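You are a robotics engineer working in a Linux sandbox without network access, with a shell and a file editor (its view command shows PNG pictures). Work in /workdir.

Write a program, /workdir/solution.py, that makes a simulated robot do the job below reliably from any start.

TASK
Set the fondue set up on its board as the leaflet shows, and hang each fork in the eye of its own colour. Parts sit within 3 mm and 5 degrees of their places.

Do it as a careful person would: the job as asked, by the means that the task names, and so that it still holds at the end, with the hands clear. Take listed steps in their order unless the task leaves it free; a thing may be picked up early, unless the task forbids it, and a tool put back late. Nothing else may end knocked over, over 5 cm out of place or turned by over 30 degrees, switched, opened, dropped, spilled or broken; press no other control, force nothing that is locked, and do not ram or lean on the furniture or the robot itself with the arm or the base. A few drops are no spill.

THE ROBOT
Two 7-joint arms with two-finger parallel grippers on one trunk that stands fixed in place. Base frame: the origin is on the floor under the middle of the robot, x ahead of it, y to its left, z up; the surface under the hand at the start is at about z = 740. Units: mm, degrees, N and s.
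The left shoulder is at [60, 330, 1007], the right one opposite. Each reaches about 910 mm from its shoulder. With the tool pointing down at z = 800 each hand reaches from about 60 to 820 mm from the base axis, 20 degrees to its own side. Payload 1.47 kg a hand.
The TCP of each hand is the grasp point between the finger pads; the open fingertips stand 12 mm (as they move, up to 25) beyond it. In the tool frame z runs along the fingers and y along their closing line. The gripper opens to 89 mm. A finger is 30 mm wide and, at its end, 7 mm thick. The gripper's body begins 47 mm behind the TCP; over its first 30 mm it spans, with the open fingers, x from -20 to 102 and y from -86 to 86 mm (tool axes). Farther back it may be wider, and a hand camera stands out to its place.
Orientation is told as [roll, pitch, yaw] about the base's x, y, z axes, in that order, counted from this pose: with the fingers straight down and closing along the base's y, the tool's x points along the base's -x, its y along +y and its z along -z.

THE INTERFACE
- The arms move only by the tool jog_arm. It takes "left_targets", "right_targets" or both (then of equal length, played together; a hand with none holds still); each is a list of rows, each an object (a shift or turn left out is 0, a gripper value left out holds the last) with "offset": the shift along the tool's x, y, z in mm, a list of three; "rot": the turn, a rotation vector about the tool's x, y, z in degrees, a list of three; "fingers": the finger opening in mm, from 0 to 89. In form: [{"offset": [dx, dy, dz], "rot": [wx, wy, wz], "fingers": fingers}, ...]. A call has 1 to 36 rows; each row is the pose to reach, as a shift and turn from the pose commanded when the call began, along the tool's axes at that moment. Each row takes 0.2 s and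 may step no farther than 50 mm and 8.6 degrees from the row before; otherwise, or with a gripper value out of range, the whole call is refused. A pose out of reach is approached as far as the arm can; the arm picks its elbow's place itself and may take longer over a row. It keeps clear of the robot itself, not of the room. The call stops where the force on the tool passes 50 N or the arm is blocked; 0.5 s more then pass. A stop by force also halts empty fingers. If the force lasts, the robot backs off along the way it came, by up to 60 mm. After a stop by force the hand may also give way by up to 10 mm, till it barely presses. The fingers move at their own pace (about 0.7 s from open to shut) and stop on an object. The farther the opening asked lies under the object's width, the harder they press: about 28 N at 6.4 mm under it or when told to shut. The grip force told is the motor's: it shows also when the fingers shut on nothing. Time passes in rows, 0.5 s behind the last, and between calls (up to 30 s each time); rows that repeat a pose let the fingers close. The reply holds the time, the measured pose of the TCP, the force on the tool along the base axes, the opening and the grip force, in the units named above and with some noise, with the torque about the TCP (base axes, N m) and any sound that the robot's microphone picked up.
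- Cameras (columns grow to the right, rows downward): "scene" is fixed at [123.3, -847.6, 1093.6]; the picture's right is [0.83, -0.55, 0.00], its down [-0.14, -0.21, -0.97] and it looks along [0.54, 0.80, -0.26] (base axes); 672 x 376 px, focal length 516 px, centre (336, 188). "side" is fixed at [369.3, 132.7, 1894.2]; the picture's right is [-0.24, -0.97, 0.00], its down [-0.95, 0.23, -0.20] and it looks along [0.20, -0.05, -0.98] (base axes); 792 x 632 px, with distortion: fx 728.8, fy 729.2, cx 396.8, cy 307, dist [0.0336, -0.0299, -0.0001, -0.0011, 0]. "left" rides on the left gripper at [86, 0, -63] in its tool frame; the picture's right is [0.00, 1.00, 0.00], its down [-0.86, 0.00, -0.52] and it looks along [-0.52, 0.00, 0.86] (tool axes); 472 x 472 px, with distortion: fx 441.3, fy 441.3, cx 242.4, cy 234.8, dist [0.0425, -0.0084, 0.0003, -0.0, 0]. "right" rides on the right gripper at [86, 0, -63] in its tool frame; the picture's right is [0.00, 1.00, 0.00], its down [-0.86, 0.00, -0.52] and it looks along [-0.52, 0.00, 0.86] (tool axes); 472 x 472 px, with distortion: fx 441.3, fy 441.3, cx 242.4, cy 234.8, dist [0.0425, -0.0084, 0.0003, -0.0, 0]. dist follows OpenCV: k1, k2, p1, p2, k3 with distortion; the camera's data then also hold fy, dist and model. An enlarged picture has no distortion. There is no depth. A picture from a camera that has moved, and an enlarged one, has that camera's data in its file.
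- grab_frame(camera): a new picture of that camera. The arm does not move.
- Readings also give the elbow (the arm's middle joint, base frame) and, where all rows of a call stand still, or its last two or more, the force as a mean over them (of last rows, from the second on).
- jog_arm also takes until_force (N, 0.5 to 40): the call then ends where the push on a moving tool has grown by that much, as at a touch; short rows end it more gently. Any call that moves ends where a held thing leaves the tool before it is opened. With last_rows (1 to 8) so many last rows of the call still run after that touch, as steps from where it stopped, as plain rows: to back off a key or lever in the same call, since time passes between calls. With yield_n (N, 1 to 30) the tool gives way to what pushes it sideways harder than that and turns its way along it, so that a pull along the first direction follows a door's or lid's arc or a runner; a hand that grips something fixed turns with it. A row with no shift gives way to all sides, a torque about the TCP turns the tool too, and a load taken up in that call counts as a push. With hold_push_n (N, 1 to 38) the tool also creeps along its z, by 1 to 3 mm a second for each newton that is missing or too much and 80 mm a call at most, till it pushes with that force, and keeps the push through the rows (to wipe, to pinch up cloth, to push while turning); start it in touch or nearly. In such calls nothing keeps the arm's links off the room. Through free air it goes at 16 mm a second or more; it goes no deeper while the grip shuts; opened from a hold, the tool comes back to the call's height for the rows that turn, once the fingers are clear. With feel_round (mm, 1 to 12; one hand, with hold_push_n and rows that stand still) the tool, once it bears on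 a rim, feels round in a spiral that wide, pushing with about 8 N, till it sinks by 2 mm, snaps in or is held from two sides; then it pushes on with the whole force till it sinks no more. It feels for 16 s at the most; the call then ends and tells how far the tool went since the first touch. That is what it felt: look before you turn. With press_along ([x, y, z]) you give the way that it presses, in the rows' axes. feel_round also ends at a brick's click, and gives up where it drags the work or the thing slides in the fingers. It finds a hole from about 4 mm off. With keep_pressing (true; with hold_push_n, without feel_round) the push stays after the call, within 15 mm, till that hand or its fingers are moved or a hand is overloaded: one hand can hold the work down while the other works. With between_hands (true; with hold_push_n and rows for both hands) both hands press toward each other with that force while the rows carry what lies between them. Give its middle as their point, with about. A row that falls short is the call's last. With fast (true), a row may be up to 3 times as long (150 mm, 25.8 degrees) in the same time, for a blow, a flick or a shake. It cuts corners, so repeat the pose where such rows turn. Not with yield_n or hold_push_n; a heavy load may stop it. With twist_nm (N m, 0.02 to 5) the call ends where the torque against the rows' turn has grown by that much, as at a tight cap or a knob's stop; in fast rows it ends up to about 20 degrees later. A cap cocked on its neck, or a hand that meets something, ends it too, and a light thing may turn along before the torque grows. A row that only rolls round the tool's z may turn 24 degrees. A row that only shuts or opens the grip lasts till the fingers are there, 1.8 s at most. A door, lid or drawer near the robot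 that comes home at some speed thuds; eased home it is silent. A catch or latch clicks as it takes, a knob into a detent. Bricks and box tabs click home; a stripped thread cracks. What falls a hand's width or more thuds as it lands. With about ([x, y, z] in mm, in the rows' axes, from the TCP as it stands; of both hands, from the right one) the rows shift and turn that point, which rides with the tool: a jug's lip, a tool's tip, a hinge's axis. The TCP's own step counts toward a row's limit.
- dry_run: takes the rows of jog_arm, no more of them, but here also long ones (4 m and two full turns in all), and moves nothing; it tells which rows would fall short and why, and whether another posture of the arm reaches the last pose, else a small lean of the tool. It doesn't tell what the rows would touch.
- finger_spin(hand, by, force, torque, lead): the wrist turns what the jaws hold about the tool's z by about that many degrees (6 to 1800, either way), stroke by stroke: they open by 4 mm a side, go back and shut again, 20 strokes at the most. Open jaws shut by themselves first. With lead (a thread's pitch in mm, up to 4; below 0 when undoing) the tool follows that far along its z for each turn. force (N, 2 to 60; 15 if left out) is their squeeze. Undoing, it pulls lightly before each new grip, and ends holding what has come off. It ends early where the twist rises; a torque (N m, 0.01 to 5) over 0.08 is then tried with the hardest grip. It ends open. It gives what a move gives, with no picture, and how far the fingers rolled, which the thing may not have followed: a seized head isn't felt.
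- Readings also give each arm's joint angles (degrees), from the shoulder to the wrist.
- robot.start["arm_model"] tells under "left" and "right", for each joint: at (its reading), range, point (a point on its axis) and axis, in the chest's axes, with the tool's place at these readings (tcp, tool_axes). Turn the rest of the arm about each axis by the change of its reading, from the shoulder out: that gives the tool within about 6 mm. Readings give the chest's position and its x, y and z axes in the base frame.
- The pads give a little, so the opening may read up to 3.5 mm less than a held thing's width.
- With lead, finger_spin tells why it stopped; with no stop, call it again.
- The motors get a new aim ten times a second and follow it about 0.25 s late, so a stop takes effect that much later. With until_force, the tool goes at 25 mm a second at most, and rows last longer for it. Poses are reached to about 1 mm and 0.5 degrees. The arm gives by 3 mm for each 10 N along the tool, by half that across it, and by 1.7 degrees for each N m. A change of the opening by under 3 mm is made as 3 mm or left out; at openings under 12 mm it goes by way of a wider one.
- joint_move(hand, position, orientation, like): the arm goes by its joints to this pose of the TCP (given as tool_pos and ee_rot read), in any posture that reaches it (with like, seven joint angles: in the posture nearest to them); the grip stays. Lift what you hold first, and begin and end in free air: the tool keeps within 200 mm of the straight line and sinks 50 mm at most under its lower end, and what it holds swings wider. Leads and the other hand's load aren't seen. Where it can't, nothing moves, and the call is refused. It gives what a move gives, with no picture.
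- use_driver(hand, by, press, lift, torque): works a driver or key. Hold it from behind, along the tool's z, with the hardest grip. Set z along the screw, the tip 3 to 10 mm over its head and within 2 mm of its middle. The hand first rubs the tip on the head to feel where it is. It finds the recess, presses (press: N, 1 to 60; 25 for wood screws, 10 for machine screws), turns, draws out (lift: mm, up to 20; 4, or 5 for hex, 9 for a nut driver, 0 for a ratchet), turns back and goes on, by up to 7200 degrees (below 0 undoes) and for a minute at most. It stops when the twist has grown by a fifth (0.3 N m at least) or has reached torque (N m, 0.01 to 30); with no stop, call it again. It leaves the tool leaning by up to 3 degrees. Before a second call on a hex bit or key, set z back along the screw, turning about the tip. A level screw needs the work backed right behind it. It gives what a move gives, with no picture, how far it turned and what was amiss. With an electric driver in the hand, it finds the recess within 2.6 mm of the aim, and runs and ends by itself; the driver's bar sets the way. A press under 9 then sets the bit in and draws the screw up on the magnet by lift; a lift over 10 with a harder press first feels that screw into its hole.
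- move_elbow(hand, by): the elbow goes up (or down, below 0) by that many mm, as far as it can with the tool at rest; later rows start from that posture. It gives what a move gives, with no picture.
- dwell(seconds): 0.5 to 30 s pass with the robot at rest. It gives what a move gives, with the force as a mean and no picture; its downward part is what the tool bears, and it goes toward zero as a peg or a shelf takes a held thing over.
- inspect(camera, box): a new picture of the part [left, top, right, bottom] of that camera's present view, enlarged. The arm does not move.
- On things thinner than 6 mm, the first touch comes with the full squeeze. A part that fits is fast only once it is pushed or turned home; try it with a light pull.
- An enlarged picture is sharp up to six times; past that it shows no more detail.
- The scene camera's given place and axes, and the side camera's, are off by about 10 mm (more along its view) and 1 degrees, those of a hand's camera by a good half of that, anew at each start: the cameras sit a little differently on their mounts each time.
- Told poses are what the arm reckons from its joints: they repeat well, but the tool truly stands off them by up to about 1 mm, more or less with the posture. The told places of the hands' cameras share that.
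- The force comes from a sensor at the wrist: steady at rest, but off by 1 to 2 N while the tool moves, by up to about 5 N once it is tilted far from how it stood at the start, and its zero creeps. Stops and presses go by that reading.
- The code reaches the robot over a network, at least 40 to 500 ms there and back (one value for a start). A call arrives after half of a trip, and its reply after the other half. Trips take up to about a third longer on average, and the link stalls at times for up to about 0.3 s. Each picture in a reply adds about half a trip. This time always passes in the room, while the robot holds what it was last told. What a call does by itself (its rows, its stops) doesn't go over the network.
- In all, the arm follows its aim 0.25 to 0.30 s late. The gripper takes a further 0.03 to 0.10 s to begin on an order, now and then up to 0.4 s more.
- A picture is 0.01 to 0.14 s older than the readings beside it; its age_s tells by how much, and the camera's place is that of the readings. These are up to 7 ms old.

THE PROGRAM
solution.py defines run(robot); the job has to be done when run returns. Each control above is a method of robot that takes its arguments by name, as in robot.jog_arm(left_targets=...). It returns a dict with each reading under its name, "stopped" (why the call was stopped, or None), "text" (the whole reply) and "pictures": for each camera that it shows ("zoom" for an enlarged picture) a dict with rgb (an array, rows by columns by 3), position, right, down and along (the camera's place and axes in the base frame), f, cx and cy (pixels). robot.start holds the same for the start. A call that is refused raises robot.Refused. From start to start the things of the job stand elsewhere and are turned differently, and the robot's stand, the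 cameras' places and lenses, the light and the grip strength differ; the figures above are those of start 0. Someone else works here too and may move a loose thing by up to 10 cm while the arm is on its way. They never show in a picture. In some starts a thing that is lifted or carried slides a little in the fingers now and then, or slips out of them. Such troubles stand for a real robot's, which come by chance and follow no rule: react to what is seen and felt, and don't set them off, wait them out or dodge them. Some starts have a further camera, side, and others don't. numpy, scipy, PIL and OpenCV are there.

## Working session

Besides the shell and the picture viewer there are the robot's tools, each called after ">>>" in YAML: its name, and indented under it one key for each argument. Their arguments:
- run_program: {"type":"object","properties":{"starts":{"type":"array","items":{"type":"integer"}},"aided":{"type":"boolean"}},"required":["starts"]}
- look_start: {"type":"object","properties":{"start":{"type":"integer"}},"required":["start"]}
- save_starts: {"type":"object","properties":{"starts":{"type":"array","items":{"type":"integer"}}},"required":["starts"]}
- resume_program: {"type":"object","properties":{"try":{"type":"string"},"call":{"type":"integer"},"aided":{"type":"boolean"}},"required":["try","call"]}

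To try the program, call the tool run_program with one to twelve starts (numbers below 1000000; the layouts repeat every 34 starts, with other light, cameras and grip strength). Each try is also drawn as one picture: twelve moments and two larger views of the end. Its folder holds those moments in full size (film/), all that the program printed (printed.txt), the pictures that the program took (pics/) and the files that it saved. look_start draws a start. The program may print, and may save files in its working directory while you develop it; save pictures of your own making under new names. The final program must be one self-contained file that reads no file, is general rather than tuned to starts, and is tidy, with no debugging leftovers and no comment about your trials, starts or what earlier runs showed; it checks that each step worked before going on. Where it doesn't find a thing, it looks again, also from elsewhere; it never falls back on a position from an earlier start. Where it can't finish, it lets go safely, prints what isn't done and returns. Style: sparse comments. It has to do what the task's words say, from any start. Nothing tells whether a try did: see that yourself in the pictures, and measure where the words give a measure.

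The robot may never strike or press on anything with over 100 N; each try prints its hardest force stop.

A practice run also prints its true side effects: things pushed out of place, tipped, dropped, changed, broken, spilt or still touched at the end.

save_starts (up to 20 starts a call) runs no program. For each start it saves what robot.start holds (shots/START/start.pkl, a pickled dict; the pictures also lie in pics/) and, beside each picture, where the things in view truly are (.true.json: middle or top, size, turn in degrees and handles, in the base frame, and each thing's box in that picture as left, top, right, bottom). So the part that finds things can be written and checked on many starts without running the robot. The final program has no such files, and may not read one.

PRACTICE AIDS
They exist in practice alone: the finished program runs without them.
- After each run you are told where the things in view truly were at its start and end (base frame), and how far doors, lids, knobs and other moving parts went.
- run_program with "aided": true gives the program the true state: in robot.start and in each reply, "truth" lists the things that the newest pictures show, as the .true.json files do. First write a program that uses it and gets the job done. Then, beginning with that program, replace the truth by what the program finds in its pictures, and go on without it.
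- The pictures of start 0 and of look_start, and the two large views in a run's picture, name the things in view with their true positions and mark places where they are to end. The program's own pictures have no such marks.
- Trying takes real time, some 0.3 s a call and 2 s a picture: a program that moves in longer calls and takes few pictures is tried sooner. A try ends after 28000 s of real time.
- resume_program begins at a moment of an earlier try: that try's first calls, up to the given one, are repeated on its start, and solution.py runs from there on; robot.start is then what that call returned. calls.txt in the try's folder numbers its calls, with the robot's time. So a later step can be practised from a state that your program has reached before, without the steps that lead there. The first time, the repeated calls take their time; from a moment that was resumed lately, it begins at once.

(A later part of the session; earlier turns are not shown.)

```bash
cd /workdir && sed -n 1,300p src/f_job.py
```

```text
# ---------------------------------------------------------------- the job

# Where a camera stands to look over the table: x, y to the hand's own side, tilt of the tool.
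STATIONS = [(480, 440, 33), (600, 430, 48), (600, 100, 48), (480, 100, 33)]
MORE_STATIONS = [(420, 270, 28), (450, 600, 36), (600, 560, 52), (630, 270, 52), (540, 0, 36)]
UNSEEN_ROOM = [prism(shift(650), TABLE + 170, half=(500, 900))]
LOOK_BACK = 70.0


class BoardLost(Setback):
    """The board is not where it was."""


class Room:
    """What is known of the table, and the looking that keeps it true."""

    def __init__(self, robot):
        readings = dict(robot.start)
        self.hands = left, right = Hand(robot, readings, "left"), Hand(robot, readings, "right")
        left.other, right.other = right, left
        self.parked, self.things = set(), []
        self.board = self.leaflet = None
        self.surveyed = False

    def pose_of(self, thing):
        return thing.pose if thing.sits is None else self.board @ thing.sits

    def fixtures(self):
        board, behind = self.board, self.leaflet @ shift(250)
        return [prism(board @ shift(-100), TABLE + BOARD_TOP, half=(155, 85)), prism(board, TABLE + EYE_TOP, 47),
                prism(behind, TABLE + 265, half=(250, 210), lean=LEAFLET_LEAN),
                *[prism(board @ shift(*at), TABLE + 38, 11) for at in SOCKETS]]

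    def obstacles(self, but=None):
        if self.leaflet is None:
            return UNSEEN_ROOM
        obstacles = self.fixtures() + ([] if self.surveyed else [prism(shift(650), TABLE + 90, half=(500, 900))])
        for thing in self.things:
            obstacles += thing.holder
            if thing is not but and self.pose_of(thing) is not None:
                bears = thing.sits is not None and thing.kind.radius > 10
                obstacles += thing.kind.prisms(self.pose_of(thing), 10 if bears else 0)
        return obstacles

    def scene(self):
        """The board with all that is in place on it."""
        scene = BOARD.joined(Shape(), np.eye(4))
        for thing in self.things:
            if thing.sits is not None:
                scene = scene.joined(thing.kind.shape, thing.sits)
        return scene

    def go(self, plan, load=np.zeros((0, 4))):
        if plan is None:
            raise Setback("no arm gets there")
        self.park(plan.hand.other)
        self.parked.discard(plan.hand)
        plan.hand.travel(plan.posture, self.obstacles(), load)

    def park(self, hand):
        if hand not in self.parked:
            pose = shift(330, hand.side * 560, 1080) @ pointing(hand.side * 20, 10)
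            plan = choose([(0, hand, None, [pose, pose])], [1], 89, self.obstacles())
            if plan is None:
                raise Setback(f"the {hand.name} hand has no place to wait")
            hand.travel(plan.posture, self.obstacles())
            self.parked.add(hand)

    def view_from(self, options):
        """A picture from the best of the options (cost, hand, pose)."""
        plan = choose([(cost, hand, pose, [pose, pose]) for cost, hand, pose in options], [1], 89, self.obstacles())
        self.go(plan)
        if plan.hand.opening < 80:
            plan.hand.fingers(89)
        plan.hand.move(plan.choice)
        return plan.hand.look()

    def view_of(self, target, distance, hands=None, bearing=0, tilt=33):
        return self.view_from([
            (0.12 * abs(swing - bearing) + 0.35 * abs(lean - tilt) + 30 * (1 - near) + 4 * (hand in self.parked), hand,
             viewpoint(target, pointing(hand.bearing(frame(target)) + swing, lean), near * distance))
            for hand in hands or self.hands for swing in range(-75, 76, 15)
            for lean in (10, 22, 33, 45, 58) for near in (1, 0.85)])

    def station_views(self, stations):
        for hand in sorted(self.hands, key=lambda hand: hand in self.parked):
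            for x, y, tilt in stations:
                poses = [shift(x - back, hand.side * y, 1180) @ pointing(0, tilt) @ frame(-CAMERA[:3, 3])
                         for back in (0, 30, 60)]
                yield self.view_from([(8 * i, hand, pose) for i, pose in enumerate(poses)])

    def survey(self):
        views = list(self.station_views(STATIONS))
        for hand in self.hands:
            own = [view for view in views if view.hand is hand]
            hand.balance = np.median([white_balance(view) for view in own], 0)
            hand.brink = best_painted(own, TABLE_EDGE, np.array([shift(x, 0, TABLE) for x in range(200, 480, 4)]))[0][0, 3]
        self.find_board(views)
        self.find_leaflet(views)
        for hand in sorted(self.hands, key=lambda hand: hand in self.parked):
            self.calibrate(hand)
        self.find_leaflet(views)
        self.things = fondue_set(self.board)
        self.identify(views)
        if any(thing.pose is None for thing in self.things):
            self.identify(views + list(self.station_views(MORE_STATIONS)))
        self.surveyed = True

    def find_board(self, views):
        """Searches the views, and then from elsewhere."""
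        further = ([view] for view in self.station_views(MORE_STATIONS[::-1] + STATIONS))
        for batch in itertools.chain([views], further):
            sightings = [seen for view in batch for seen in search(view, BOARD, shift(z=TABLE), 2)]
            best = max(sightings, key=lambda seen: seen.quality, default=None)
            if best and best.quality > 0.55:
                self.board = best.pose
                return
        raise Setback("the board is not to be seen")

    def board_view(self, hands=None, bearing=0, tilt=33):
        return self.view_of(apply(self.board, [(-85, 0, 80)])[0], 310, hands, bearing, tilt)

    def refind_board(self):
        self.find_board([self.board_view()])
        self.board = self.measure_board(self.board_view(), span=12)

    def find_leaflet(self, views):
        pose = shift(self.board[0, 3] + 180, self.board[1, 3], TABLE)
        for span, step in (((160, 330, 24), (10, 15, 4)), ((12, 20, 4), (2, 4, 1))):
            grid = itertools.product(*[np.arange(-s, s + 1, d) for s, d in zip(span, step)])
            sixes = np.array([(x, y, 0, 0, 0, yaw) for x, y, yaw in grid], float)
            pose, _ = best_painted(views, LEAFLET, swings(pose, pose, sixes))
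        self.leaflet = pose

    def calibrate(self, hand):
        """Finds how the camera sits on this hand, from several views of the board."""
        for _ in range(4):
            views, poses = [], []
            for bearing, tilt in ((0, 33), (60, 33), (0, 58), (-60, 33), (0, 10)):
                view = self.board_view([hand], bearing, tilt)
                seen = track(view, BOARD, self.board, level(BOARD, 22, 4, 12), (10, 10, 10, 1, 1, 3))
                if seen.edges < 0.5:
                    self.find_board([view])
                    break
                views.append(view)
                poses.append(seen.pose)
            else:
                board, correction, misfit = calibrate(views, BOARD, poses, self.board)
                if misfit < 1.3:
                    self.board, hand.mount = board, hand.mount @ correction
                    return
        raise Setback(f"the {hand.name} camera's views of the board disagree")

    def measure_board(self, view, board=None, others=(), span=6):
        board, scene = self.board if board is None else board, self.scene()
        pivot = shift(*view.ground(view.size[None] / 2, TABLE)[0])
        spread = level(scene, 0.5 + span / 2, 0.1 + span / 8)
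        seen = track(view, scene, board, level(scene, span, span / 4), spread, pivot, others, 120)
        if seen.edges < 0.36 and span:
            raise BoardLost("the board has been moved")
        if max(offset(seen.pose @ shift(x), self.board @ shift(x)) for x in (0, STOVE_X)) > 3 and span:
            self.board = seen.pose
        return seen.pose

    def taken(self):
        return self.fixtures() + [prism for thing in self.things if self.pose_of(thing) is not None
                                  for prism in thing.kind.prisms(self.pose_of(thing))]

    def oriented(self, views, kind, pose, margin=0.0):
        """The pose; or, of a lying rod, the pose end for end if the pictures show it so."""
        if not kind.lies(pose):
            return pose
        pivot, ways = shift(z=kind.centre), []
        for swing in (0, 180):
            poses = np.array([pose @ pivot @ turn("x", swing + angle) @ inverse(pivot) for angle in range(-3, 4)])
            scores = sum(view.edge_score(poses, *view.facing(kind.rod.tail, poses[3], 2), 1.5) for view in views)
            overhangs = kind.axis(poses[3], 2)[:, 0].min() < self.hands[0].brink - 30
            ways.append((scores.max() - 0.5 * overhangs, poses[scores.argmax()]))
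        return ways[1][1] if ways[1][0] > ways[0][0] + margin else pose

    def identify(self, views):
        """Gives each thing that is not yet in sight the best free sighting of its kind, as it is laid out."""
        missing, found = [thing for thing in self.things if thing.pose is None], []
        for kind, view in itertools.product(dict.fromkeys(thing.kind for thing in missing), views):
            rest, looks = kind.rests[0]
            for seen in search(view, looks, rest, 5 if kind.shape is LEG else 2, self.taken()):
                pose = self.oriented(views, kind, seen.pose)
                found.append((agreement(views, looks, pose), kind, pose, looks))
        for score, kind, pose, looks in sorted(found, key=lambda entry: -entry[0]):
            thing = next((thing for thing in missing if thing.kind is kind and thing.pose is None), None)
            if thing and score > 0.6 and room_gaps(pose[None, :3, 3] + (0, 0, 5), 0, self.taken())[0] > 3:
                self.note(thing, pose, looks, views)

    def note(self, thing, pose, looks, views):
        """Records where a loose thing is, and what it rests on."""
        thing.pose, thing.looks = pose, looks
        if looks is LEG_IN_BLOCK:
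            thing.holder = [prism(pose, TABLE + 25, 28)]
        elif thing.kind.hangs and not self.surveyed:
            thing.holder = [rod(*apply(pose, [(0, 0, 30), (0, 0, -100)]), 22, TABLE + 6)]
        elif looks is RING and pose[2, 3] > TABLE + 6:
            slat, score = best_painted(views, SLAT, np.array([pose @ turn("z", yaw) for yaw in range(0, 180, 3)]))
            if score > 0.62:
                thing.holder = [prism(slat, TABLE + 12, half=(58, 19))]

    def rests(self, thing):
        return thing.kind.rests + [(shift(z=TABLE + thing.place[2, 3]), thing.kind.shape.bare)]

    def find(self, thing, hints):
        """Looks for a thing in its place, round the hints, and then all over the table."""
        kind, place, tried = thing.kind, self.board @ thing.place, []
        if any(offset(hint, place) < 110 for hint in hints) and self.examine(thing, place, kind.shape.bare):
            return
        near = (self.view_of((*hint[:2, 3], TABLE + 20), distance) for distance in (300, 420) for hint in hints)
        for view in itertools.chain(near, self.station_views(STATIONS + MORE_STATIONS)):
            sightings = [(seen, looks) for rest, looks in self.rests(thing)
                         for seen in search(view, looks, rest, 2, self.taken() + tried)]
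            seen, looks = max(sightings, key=lambda entry: entry[0].quality, default=(None, None))
            if seen and seen.quality > 0.55:
                if self.examine(thing, seen.pose, looks, [view]):
                    return
                tried.append(prism(frame(kind.middle(seen.pose)), seen.pose[2, 3] + 10, 15))
        raise Setback("it is not to be seen")

    def examine(self, thing, pose, looks, earlier=()):
        """Looks at a supposed pose from two sides; if the thing is thereabouts, records just where."""
        kind, board = thing.kind, self.board
        target, distance = kind.middle(pose), 230 + 0.5 * kind.sweep
        first = self.view_of(target, distance, bearing=-45)
        views = [*earlier, first, self.view_of(target, distance, [first.hand], 45)]
        if offset(pose, board @ thing.place) < 40:
            board = self.measure_board(views[-1], others=[(looks, pose)])
        others = [(self.scene(), board)]
        pose = locate(views, looks, pose, kind.centre, 35 if earlier else 6, others)
        pose = unrolled(pose) if lean_of(pose) > 8 and not kind.period else pose
        pose, pivot = self.oriented(views, kind, pose), shift(z=kind.centre)
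        for rest, appearance in self.rests(thing):
            even = standing(*(pose @ pivot)[:2, 3], 0, yaw_of(pose)) @ rest
            distance, angle = apart(even @ pivot, pose @ pivot)
            if distance < 2.5 and angle < 4:
                looks = appearance
                pose = refine(views, looks, even, level(looks, 2, 2), frame(kind.middle(even)), others)
                break
        else:
            looks = kind.shape.bare
        if agreement(views, looks, pose, others) < 0.62:
            return False
        if not self.settle(thing, pose, board):
            self.note(thing, pose, looks, views)
        return True

    def confirm(self, view, thing, span):
        """Measures a loose thing anew."""
        looks, others = thing.looks, [(self.scene(), self.board)]
        seen = track(view, looks, thing.pose, level(looks, span, span / 2), level(looks, 3, 2), others=others)
        if seen.edges < 0.4 or seen.paint < 0.5 or self.oriented([view], thing.kind, seen.pose, 0.15) is not seen.pose:
            raise Setback("it is not as it was")
        self.note(thing, seen.pose, looks, [view])

    def verify(self, view, thing, pose):
        """Whether one picture leaves no doubt that the thing sits in its place, near this pose."""
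        looks = thing.kind.shape.bare
        board = self.measure_board(view, others=[(looks, pose)])
        others = [(self.scene(), board)]
        seen = track(view, looks, pose, level(looks, 3, 4), level(looks, 2, 2), others=others)
        free = track(view, looks, seen.pose, (8, 8, 6, 0, 0, 0), (4, 4, 4, 5, 5, 3), others=others)
        return seen.edges > max(0.5, free.edges - 0.06) and seen.paint > 0.45 and self.settle(thing, seen.pose, board)

    def settle(self, thing, pose, board):
        """Records that the thing sits in its place, if this pose is near enough to that."""
        distance, angle = apart(turned_like(board @ thing.place, pose, thing.kind.period), pose)
        if distance < 2.6 and angle < (2.5 if thing.placings < 3 else 4):
            thing.sits = inverse(board) @ pose
        return thing.sits is not None


def turned_like(place, pose, period):
    """The place, in that one of its equal turns that is nearest to the pose."""
    swing = yaw_of(pose) - yaw_of(place)
    return place @ turn("z", swing - wrap(swing, period) if period else swing)


def carry_way(start, goal, radius, obstacles, brink):
    """A point to go by, and the least height at which a disc passes over everything."""
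    widened, ways = np.array(obstacles) + (0, 0, 0, 0, 0, radius, 0, 0), []
    for back in (0, 70, 140):
        via = (start + goal)[:3, 3] / 2
        via[0] = max(via[0] - back, brink + 100)
        line = np.vstack([segment(start[:3, 3], via, 12), segment(via, goal[:3, 3], 12)])
        heights = np.arange(start[2, 3] + 50, TABLE + 330, 10)
        gaps = [room_gaps(np.c_[line[:, :2], np.full(len(line), z)], 0, widened).min() for z in heights]
        height = next((z for z, gap in zip(heights, gaps) if gap > 25), heights[-1])
        ways.append((height + back / 3, via, height))
    return min(ways, key=lambda way: way[0])[1:]


class Job(Room):
    """Puts the things in their places."""
```

```bash
cd /workdir && sed -n 300,600p src/f_job.py; cat dev/lg.py dev/w1.py dev/t7.py dev/s1.py
```

```text
    """Puts the things in their places."""

    def pick_keys(self, thing, grip):
        tool = thing.pose @ grip
        return [thing.kind.viewpoint(thing.pose, tool), tool @ shift(z=-LOOK_BACK), tool]

    def leave_keys(self, thing, goal, grip):
        tool = goal @ grip
        return [tool, tool @ shift(z=-45), thing.kind.viewpoint(goal, tool)]

    def usable(self, thing, grips):
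        """(cost, hand, grip) for the grips that keep the fingers off the table; what has failed costs more."""
        tips = [(x, 0, fingertip(thing.kind.width)) for x in (15, -15)]
        clear = [(cost, grip) for cost, grip in grips if apply(thing.pose @ grip, tips)[:, 2].min() > TABLE + 0.6]
        return [(cost + 3 * (hand in self.parked)
                 + sum(5 + 15 * (failed is grip) for other, failed in thing.misses if other is hand), hand, grip)
                for hand in self.hands for cost, grip in clear]

    def plan_direct(self, thing):
        if thing.kind.lies(thing.pose):
            return self.plan_lift(thing)
        return self.plan_carry(thing, self.board @ thing.place, thing.kind.period)

    def plan_carry(self, thing, goal, period):
        """A grip, and a way to the goal; this may be turned about the vertical by whole periods."""
        kind, start, obstacles = thing.kind, thing.pose, self.obstacles(but=thing)
        lies, hang = kind.lies(start), start[2, 3] - kind.axis(start, 2)[:, 2].min()
        sweep = max(map(abs, kind.extent)) if lies else kind.sweep
        via, height = carry_way(shift(z=-hang) @ start, goal, sweep, obstacles, self.hands[0].brink)
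        height += hang
        top, options = max(height, goal[2, 3] + 90 + hang / 2), []

        def posed(at, z, spin):
            return frame((*at, z), (turn("z", yaw_of(start) + spin - yaw_of(goal)) @ goal)[:3, :3])

        for cost, hand, grip in self.usable(thing, kind.rod.cross_grips if lies else kind.grips):
            tool, natural = start @ grip, hand.bearing(goal) - hand.bearing(start)
            swing = abs(wrap(yaw_of(tool) + 180 - hand.bearing(tool)))
            if swing > 100 and lean_of(tool) < 165 and lean_of(start) < 5:
                continue
            first, pick = wrap(yaw_of(goal) - yaw_of(start), period) if period else natural, self.pick_keys(thing, grip)
            for spin in [first + n * (period or 30) for n in range(-2, 3) if abs(first + n * period) < 280]:
                end = posed(goal[:2, 3], goal[2, 3], spin)
                way = [posed(start[:2, 3], height, 0), posed(via[:2], top, spin / 2), at_height(end, top)]
                keys = pick + [pose @ grip for pose in way] + self.leave_keys(thing, end, grip)
                options.append((cost + 0.04 * swing + 0.03 * abs(spin - natural), hand, (grip, way, end), keys))
        return choose(options, [2, 3, 2, 5, 5, 4, 2, 2], kind.opening, obstacles)

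    def plan_lift(self, thing):
        """A grip on a lying thing, for a hand that can also stand it in its place."""
        options = []
        for (cost, hand, grip), outwards in itertools.product(self.usable(thing, thing.kind.rod.end_grips), (0, -70, 90)):
            raised = shift(*spot(hand.bearing(thing.pose), outwards), 170) @ thing.pose
            way = [shift(z=50) @ thing.pose, raised]
            keys = self.pick_keys(thing, grip) + [pose @ grip for pose in way]
            risk = max(0, hand.brink + 90 - raised[0, 3]) / 5 + abs(outwards) / 40
            options.append((cost + risk, hand, (grip, way, None), keys))
        while options:
            plan = choose(options, [2, 3, 2, 4], thing.kind.opening, self.obstacles(but=thing))
            if plan is None or self.plan_stand(plan.hand, thing, plan.choice[0]):
                return plan
            options = [option for option in options if option[1] is not plan.hand]
        return None

    def plan_stand(self, hand, thing, grip):
        """A side from which to bring the thing, upright, over its place."""
        place, obstacles, options = self.board @ thing.place, self.obstacles(but=thing), []
        for swing in range(-105, 106, 15):
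            goal = standing(*place[:3, 3], hand.bearing(place) + swing + 180)
            above = shift(z=thing.kind.engage + 10) @ goal
            before = above @ shift(120, 0, 30)
            tips = segment(*[apply(pose, [(0, 0, thing.kind.extent[0])])[0] for pose in (before, above)], 20)
            if room_gaps(tips, 0, obstacles).min() > 8:
                keys = [before @ grip, above @ grip] + self.leave_keys(thing, goal, grip)
                options.append((0.1 * abs(swing), hand, None, keys))
        return choose(options, [3, 5, 2, 2], thing.kind.opening, obstacles)

    def plan_stopover(self, thing):
        """A way to a free spot from which the thing can be taken to its place."""
        kind, obstacles = thing.kind, self.obstacles(but=thing)
        lies, goals = kind.lies(thing.pose), []
        for x, y in itertools.product(range(400, 700, 30), range(-540, 541, 30)):
            goal = shift(x, y, TABLE + kind.radius) @ LYING if lies else shift(x, y, TABLE)
            free = room_gaps(kind.axis(goal, 8) * (1, 1, 0), kind.sweep, obstacles).min()
            if free > (40 if lies else 25) and x > self.hands[0].brink + 100:
                goals.append((np.hypot(x - 530, abs(y) - 330) + 0.3 * offset(goal, thing.pose), goal))
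        for _, goal in sorted(goals, key=lambda entry: entry[0])[:32:4]:
            plan = self.plan_carry(thing, goal, 360 * lies)
            if plan and self.plan_direct(replace(thing, pose=plan.choice[2], misses=[])):
                return plan
        raise Setback("no hand can take it to its place")

    def holds(self, hand, kind):
        return hand.opening == 0 and abs(hand.gap - kind.width) < 4.5

    def pick(self, plan, thing):
        """Takes the thing; gives its pose in the tool's frame."""
        hand, kind, grip, planned = plan.hand, thing.kind, plan.choice[0], thing.pose
        thing.misses.append((hand, grip))
        self.go(plan)
        hand.fingers(kind.opening)
        for step, span in enumerate((12, 5)):
            hand.move(self.pick_keys(thing, grip)[step])
            self.confirm(hand.look(), thing, span)
        if offset(thing.pose, planned) > 9:
            raise Setback("it has been moved")
        tool = thing.pose @ grip
        hand.move(tool @ shift(z=-42))
        if hand.feel(tool, 5, 4) and apart(hand.pose, tool)[0] > 6:
            raise Setback("the fingers met something")
        hand.fingers(0)
        if not self.holds(hand, kind):
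            raise Setback(f"the fingers closed to {hand.gap:.0f} mm")
        thing.misses.pop()
        held = inverse(hand.pose) @ thing.pose
        return shift(y=inverse(grip)[1, 3] - held[1, 3]) @ held

    def measure_held(self, view, kind, held):
        """The pose in the tool's frame of the thing that is held; it may have slid between the pads."""
        shape, pads = kind.shape.bare, view.tool @ shift(z=16)
        span, spread = (2, 1.5, 2, 0, 0, 0), np.array([1, 1, 1, 0.4, 1.2, 0.4])
        if kind.period:  # pinched at its rim, it droops and swings
            span, spread = (0, 0, 2, 4, 0, 6), np.array([0.5, 1, 1, 2.5, 1.2, 3])
        firm = track(view, shape, view.tool @ held, span, spread, pads, lever=50).pose
        slid = track(view, shape, firm, (13, 0, 13, 0, 14, 0), np.maximum(spread, (3, 0, 3, 0, 3, 0)), pads, lever=50).pose
        scores = view.edge_score(np.array([firm, slid]), *view.outline(shape, firm)[:2])
        return inverse(view.tool) @ (slid if scores[1] > scores[0] + 0.08 else firm)

    def sight(self, hand, thing, held, board=None):
        """Measures the held thing and the board with one look."""
        kind, view = thing.kind, hand.look()
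        close, rough = view, self.measure_held(view, kind, held)
        if kind.hangs:
            held = rough if apart(rough, held)[0] > 3 else held
            ends = view.project(kind.axis(view.tool @ held, 2))
            half = np.ptp(ends, axis=0).max() / 2 + 42
            middle = np.clip(ends.mean(0) - (0, 8), half, view.size - half)
            close = hand.look(np.r_[middle - half, middle + half].astype(int).tolist())
        held = self.measure_held(close, kind, held) if kind.hangs else rough
        others = [(kind.shape, view.tool @ held)]
        if board is None:
            return held, self.measure_board(view, others=others)
        return held, self.measure_board(close, board, others, 0)

    def lower(self, hand, kind, tool):
        """Goes down until the thing bears, and past a catch; gives how far above the tool's pose it ends."""
        for force in (kind.weight + 3, kind.weight + 8):
            stages = [(kind.engage - 25, 1.5), (8, 5)] * (kind.engage > 40) + [(-5 - force, 1.5)]
            if not any(hand.feel(shift(z=height) @ tool, force, pace)
                       for height, pace in stages if tool[2, 3] + height < hand.aim[2, 3]):
                raise BoardLost("nothing bears it in its place")
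            if not self.holds(hand, kind):
                raise Setback("it slipped out")
            high = hand.pose[2, 3] - tool[2, 3]
            if not 2.2 < high < min(kind.engage + 1, 100):
                break
        return high

    def deliver(self, hand, thing, held):
        """Brings the held thing from above its place into it; gives its pose."""
        kind = thing.kind
        snug = min(max(kind.engage / 2, kind.engage - 7), 15)
        held, board = self.sight(hand, thing, held)
        below = [other for other in self.things if other.sits is not None and offset(other.place, thing.place) < 1]
        drift = shift(*0.5 * (below[-1].sits - below[-1].place)[:2, 3]) if below else np.eye(4)
        for attempt in range(3):
            for again in (True, False):
                goal = turned_like(board @ drift @ thing.place, hand.pose @ held, kind.period)
                hand.move(shift(z=kind.engage + 10) @ goal @ inverse(held), pace=25)
                if again:
                    held, board = self.sight(hand, thing, held, board)
                    hand.aim = hand.pose
            miss = goal @ shift(*spot(120 * attempt, min(attempt, 1)))
            if self.lower(hand, kind, miss @ inverse(held)) <= snug:
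                return goal
            hand.move(at_height(hand.aim, (goal @ inverse(held))[2, 3] + kind.engage + 10), pace=15)
        raise Setback("it does not go in")

    def let_go(self, hand, thing, pose):
        grip = inverse(pose) @ hand.aim
        hand.fingers(min(thing.kind.width + 11, thing.kind.opening))
        hand.move(*self.leave_keys(thing, pose, grip)[1:])

    def transfer(self, thing):
        """One try at bringing a loose thing into its place, or to a spot from which that can be done."""
        kind, planned, direct = thing.kind, thing.pose, self.plan_direct(thing)
        plan = direct or self.plan_stopover(thing)
        hand, (grip, way, end) = plan.hand, plan.choice
        held = self.pick(plan, thing)
        origin, thing.pose, lifted = thing.pose, None, None
        way = [origin @ inverse(planned) @ way[0]] + way[1:]
        load = np.c_[kind.axis(held, 7), np.full(7, 14)]
        try:
            hand.move(*[pose @ inverse(held) for pose in way], pace=25)
            if not direct:
                return self.set_down(hand, thing, end, held)
            if kind.lies(origin):
                lifted = Plan(hand, None, hand.posture)
                self.go(self.plan_stand(hand, thing, grip), load)
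            goal = self.deliver(hand, thing, held)
        except Setback:
            if self.holds(hand, kind):
                clear = max(way[-1][2, 3], TABLE + thing.place[2, 3] + kind.engage + 30) - (hand.aim @ held)[2, 3]
                hand.move(shift(z=max(0, clear)) @ hand.aim, pace=25)
                if lifted:
                    self.go(lifted, load)
                hand.move(*[pose @ inverse(held) for pose in way[-2::-1]], pace=25)
                self.set_down(hand, thing, origin, held)
            raise
        self.let_go(hand, thing, goal)
        thing.placings += 1
        sure = kind.shape is not POT and self.verify(hand.look(), thing, goal)
        if not sure and not self.examine(thing, goal, kind.shape.bare):
            raise Setback("it is not in its place")

    def set_down(self, hand, thing, pose, held):
        tool = pose @ inverse(held)
        hand.move(shift(z=35) @ tool, pace=25)
        hand.feel(shift(z=-8 - thing.kind.weight) @ tool, thing.kind.weight + 3)
        self.let_go(hand, thing, pose)
        thing.pose = pose

    def withdraw(self, hand):
        """Puts down whatever the fingers are shut on, and rises into free air."""
        if hand.opening == 0:
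            if hand.gap > 3:
                hand.feel(at_height(hand.aim, TABLE + 25), 6, 5)
            hand.fingers(hand.gap + 11)
        for back in (0, 50):
            with suppress(Setback):
                pose = hand.aim @ shift(z=-back)
                return hand.move(pose, at_height(pose, max(pose[2, 3], TABLE + 250)), pace=25)

    def fit(self, thing):
        """Brings the thing into its place, with several tries; gives what is amiss, or None."""
        hints, trouble = [], None
        for _ in range(9):
            try:
                if isinstance(trouble, BoardLost):
                    self.refind_board()
                if self.pose_of(thing) is None:
                    self.find(thing, hints)
                if thing.sits is None:
                    hints, trouble = [thing.pose], "it sits badly"
                    self.transfer(thing)
                if thing.sits is not None:
                    return None
            except Setback as setback:
                trouble, thing.pose = setback, None
                for hand in set(self.hands) - self.parked:
                    hints = [hand.pose] + hints[-1:]
                    self.withdraw(hand)
        return trouble

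    def work(self):
        self.survey()
        for thing in self.things:
            trouble = self.fit(thing)
            if trouble:
                print(f"The {thing.name} is not in place: {trouble}")
                if not thing.kind.hangs:
                    return


def run(robot):
    job = Job(robot)
    try:
        job.work()
    except Setback as setback:
        print("Stopped:", setback)
    for hand in sorted(job.hands, key=lambda hand: hand in job.parked):
        with suppress(Setback):
            job.park(hand)
    undone = [thing.name for thing in job.things if thing.sits is None] if job.things else ["everything"]
    print("Not done: " + ", ".join(undone) if undone else "The fondue set is up.")
import pickle,sys,cv2,numpy as np,glob,os
def rundir(r):
    return r if os.path.isdir(str(r)) else glob.glob('/workdir/runs/%03d_*'%int(r))[0]
def load(r):
    d=rundir(r); L=pickle.load(open(d+'/log.pkl','rb')); fs=sorted([f for f in glob.glob(d+'/pics/*.png') if not os.path.basename(f).startswith('000')],key=lambda f:int(os.path.basename(f).split('_')[0]))
    for l,f in zip(L,fs[len(fs)-len(L):]): l['pic']['rgb']=cv2.imread(f)[...,::-1].copy(); l['file']=f
    return L
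def mont(ims,nc,fn='/workdir/dev/m.png'):
    h=max(i.shape[0] for i in ims);w=max(i.shape[1] for i in ims)
    ims=[np.pad(i,((0,h-i.shape[0]),(0,w-i.shape[1]),(0,0))) for i in ims]
    while len(ims)%nc: ims.append(ims[0]*0)
    cv2.imwrite(fn,np.vstack([np.hstack(ims[i:i+nc]) for i in range(0,len(ims),nc)]))
if __name__=='__main__':
    L=load(sys.argv[1]); a=sys.argv[2]
    ids=[i for i,l in enumerate(L) if any(t in l['tag'] for t in a[1:].split(','))] if a[0]==':' else eval(a)
    nc=int(sys.argv[3]); sc=float(sys.argv[4]) if len(sys.argv)>4 else 1; ims=[]
    for i in ids:
        im=L[i]['pic']['rgb'][...,::-1].copy()
        if len(sys.argv)>5: im=(255*(im/255.)**float(sys.argv[5])).astype(np.uint8)
        im=cv2.resize(im,None,fx=sc,fy=sc,interpolation=cv2.INTER_AREA if sc<1 else cv2.INTER_CUBIC)
        cv2.putText(im,'%d %s'%(i,L[i]['tag']),(5,15),0,0.5,(255,0,255),1); ims.append(im)
    mont(ims,nc); print(len(L))
# survey test on logs of the real program
from vt import *
import glob
TN={'snuffer':'burner snuffer','pot':'fondue pot'}
def tname(n): return TN.get(n,'stove leg' if 'leg' in n else n.replace(' fork',' fondue fork'))
def job(V,brink=None):
    J=Job.__new__(Job); J.surveyed=False; J.parked=set(); J.hands=list({v.hand.name:v.hand for v in V}.values()); return J
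if __name__=='__main__':
  for r in sorted(glob.glob(sys.argv[1])):
    if not os.path.exists(r+'/log.pkl'): continue
    V=logged(r,'survey')[:8]; e=logged(r,'look')[0].l['extra']; J=job(V); J.board=e['board']; J.leaflet=e['leaflet']; J.things=fondue_set(J.board)
    J.hands[0].brink=best_painted(V[:4], TABLE_EDGE, np.array([shift(x, 0, TABLE) for x in range(200, 480, 4)]))[0][0, 3]
    t0=time.time(); J.identify(V); out=[]
    for t in J.things:
        T=[T for v in V for T in tr(v,tname(t.name))]
        if t.pose is None: out.append(t.name+' MISSING'); continue
        if T:
            U=min(T,key=lambda U:offset(U,t.pose)); a=wrap(apart(t.pose,U)[1],t.kind.shape.period) if t.kind.shape.reach else 0
            out.append('%s %.2f'%(t.name.split()[-1 if 'fork' not in t.name else 0],agreement(V,t.looks,t.pose))+(' D%.1f'%offset(U,t.pose) if offset(U,t.pose)>3 else '')+(' A%.0f'%a if abs(a)>3 else ''))
    print(r[-11:],'%.0fs'%(time.time()-t0),' '.join(out),flush=True)
  import resource; print(resource.getrusage(0).ru_maxrss/1000)
from vt import *
from kin1 import layout
from v8 import tname
import pickle
class Rb: pass
def make(i):
    r=Rb(); r.start=pickle.load(open(f'/workdir/shots/{i}/start.pkl','rb')); J=Job(r); D=layout(i); J.board=tpose(D['fondue board'][0]); J.things=fondue_set(J.board); J.surveyed=True
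    # leaflet from the fixed cameras
    vs=[]
    for c in ('side','scene'):
        if c in r.start['pictures']:
            h=FH('x'); h.gap=89; p=r.start['pictures'][c]; R=np.transpose([p[k] for k in('right','down','along')]); h.pose=frame(p['position'],Rotation.from_matrix(R).as_matrix())@inverse(CAMERA)
            v=View(p,h); v.maps[h.mount.tobytes()]=np.full((400,400),1e4,np.float32); u=v.project(apply(J.board,[(x,y,0) for x in range(-350,200,20) for y in(-130,-150,-170,-200)])); m=np.median(sample(v.rgb,u),0); h.balance=np.float32(np.array([.86,1,.72])*m[1]/m); vs.append(v)
    J.find_leaflet(vs[:1])
    F={c:tpose(D[c+' fondue fork'][0]) for c in EYES if c+' fondue fork' in D}; F['purple']=between(F['red'],F['green'],[.5])[0]
    legs=[tpose(t) for t in D['stove leg']]
    for t in J.things:
        t.looks=t.kind.rests[0][1]
        t.pose=F[t.name.split()[0]] if 'fork' in t.name else legs.pop() if 'leg' in t.name else tpose(D[tname(t.name)][0])
        if 'leg' in t.name: t.holder=[prism(t.pose,TABLE+25,28)]
        if 'ring' in t.name: t.holder=[prism(t.pose,TABLE+12,half=(58,19))]
    return J
if __name__=='__main__':
  for i in eval(sys.argv[1]):
    J=make(i); out=[]; t0=time.time()
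    for t in J.things:
        k=t.kind; n=t.name.split()[0 if k.lies else -1][:3]
        if k.lies:
            p=J.plan_lift(t); q=p and J.plan_stand(p.hand,t,p.choice[0])
            out.append(n+(':NONE' if p is None else ':%s%.0f,%.0f'%(p.hand.name[0],p.margin,q.margin)))
        else:
            p=J.plan_upright(t,J.board@t.place,k.period)
            if p is None:
                try:
                    p=J.plan_stopover(t); t.pose=at_height(p.choice[1][-1],TABLE); n+='(STOP %s%.0f)'%(p.hand.name[0],p.margin); p=J.plan_upright(t,J.board@t.place,k.period)
                except Setback: n+='(NOSTOP)'
            out.append(n+(':NONE' if p is None else ':%s%.0f/%.0f'%(p.hand.name[0],180-lean_of(p.choice[0]),p.margin)))
        t.pose=None; t.sits=t.place
    print(i,(J.leaflet[:2,3]-(J.board@shift(-100))[:2,3]).round(),'%.0f'%yaw_of(J.leaflet),' '.join(out),'%.0fs'%(time.time()-t0),flush=True)
from vt import *
import glob
TN={'snuffer':'burner snuffer','pot':'fondue pot'}
def tname(tag):
    n=tag.split(' ',1)[1].replace('_',' ')
    return TN.get(n,'stove leg' if 'leg' in n else n.replace(' fork',' fondue fork'))
for r in sorted(glob.glob('/workdir/runs/01[24]_*')):
    if not os.path.exists(r+'/log.pkl'): continue
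    L=pickle.load(open(r+'/log.pkl','rb')); held0=None
    for i,l in enumerate(L):
        if l['tag'].startswith('look'): held0=None
        if l['tag'].split()[0] in('sight','hover') and l['truth']:
            h=l['hand']; rd=l['read']
            tool=frame(rd[h+'_tool_pos'],Rotation.from_euler('xyz',rd[h+'_ee_rot'],degrees=True).as_matrix()@FINGERS_DOWN)
            if held0 is None: held0=l['extra']['held']
            P=tool@held0; n=tname(l['tag'])
            c={'burner bowl':(0,0,13),'fuel tin':(0,0,16),'burner cover':(0,0,7),'burner snuffer':(0,0,12),'stove leg':(0,0,40),'stove ring':None,'fondue pot':(30,0,34),'splash guard':(0,0,13)}.get(n,(0,0,-57.5))
            T=[t for t in l['truth'] if t['name']==n]
            if not T: continue
            if c is None: c=(0,0,4)
            e=apply(P,[c])[0]; t=min(T,key=lambda t:length(t['centre']-e)); d=np.array(t['centre'])-e
            if n=='stove ring': d=tpose(t)[:3,3]-P[:3,3]
            if length(d)>3.2 or t['tilt']>2: print(r[-7:],i,l['tag'],'world',d.round(1),'tool',(tool[:3,:3].T@d).round(1),'tilt',t['tilt'],'model lean %.1f'%lean_of(P),'tool tilt %.0f'%(180-lean_of(tool)),'gap',rd[h+'_finger_gap'])
```

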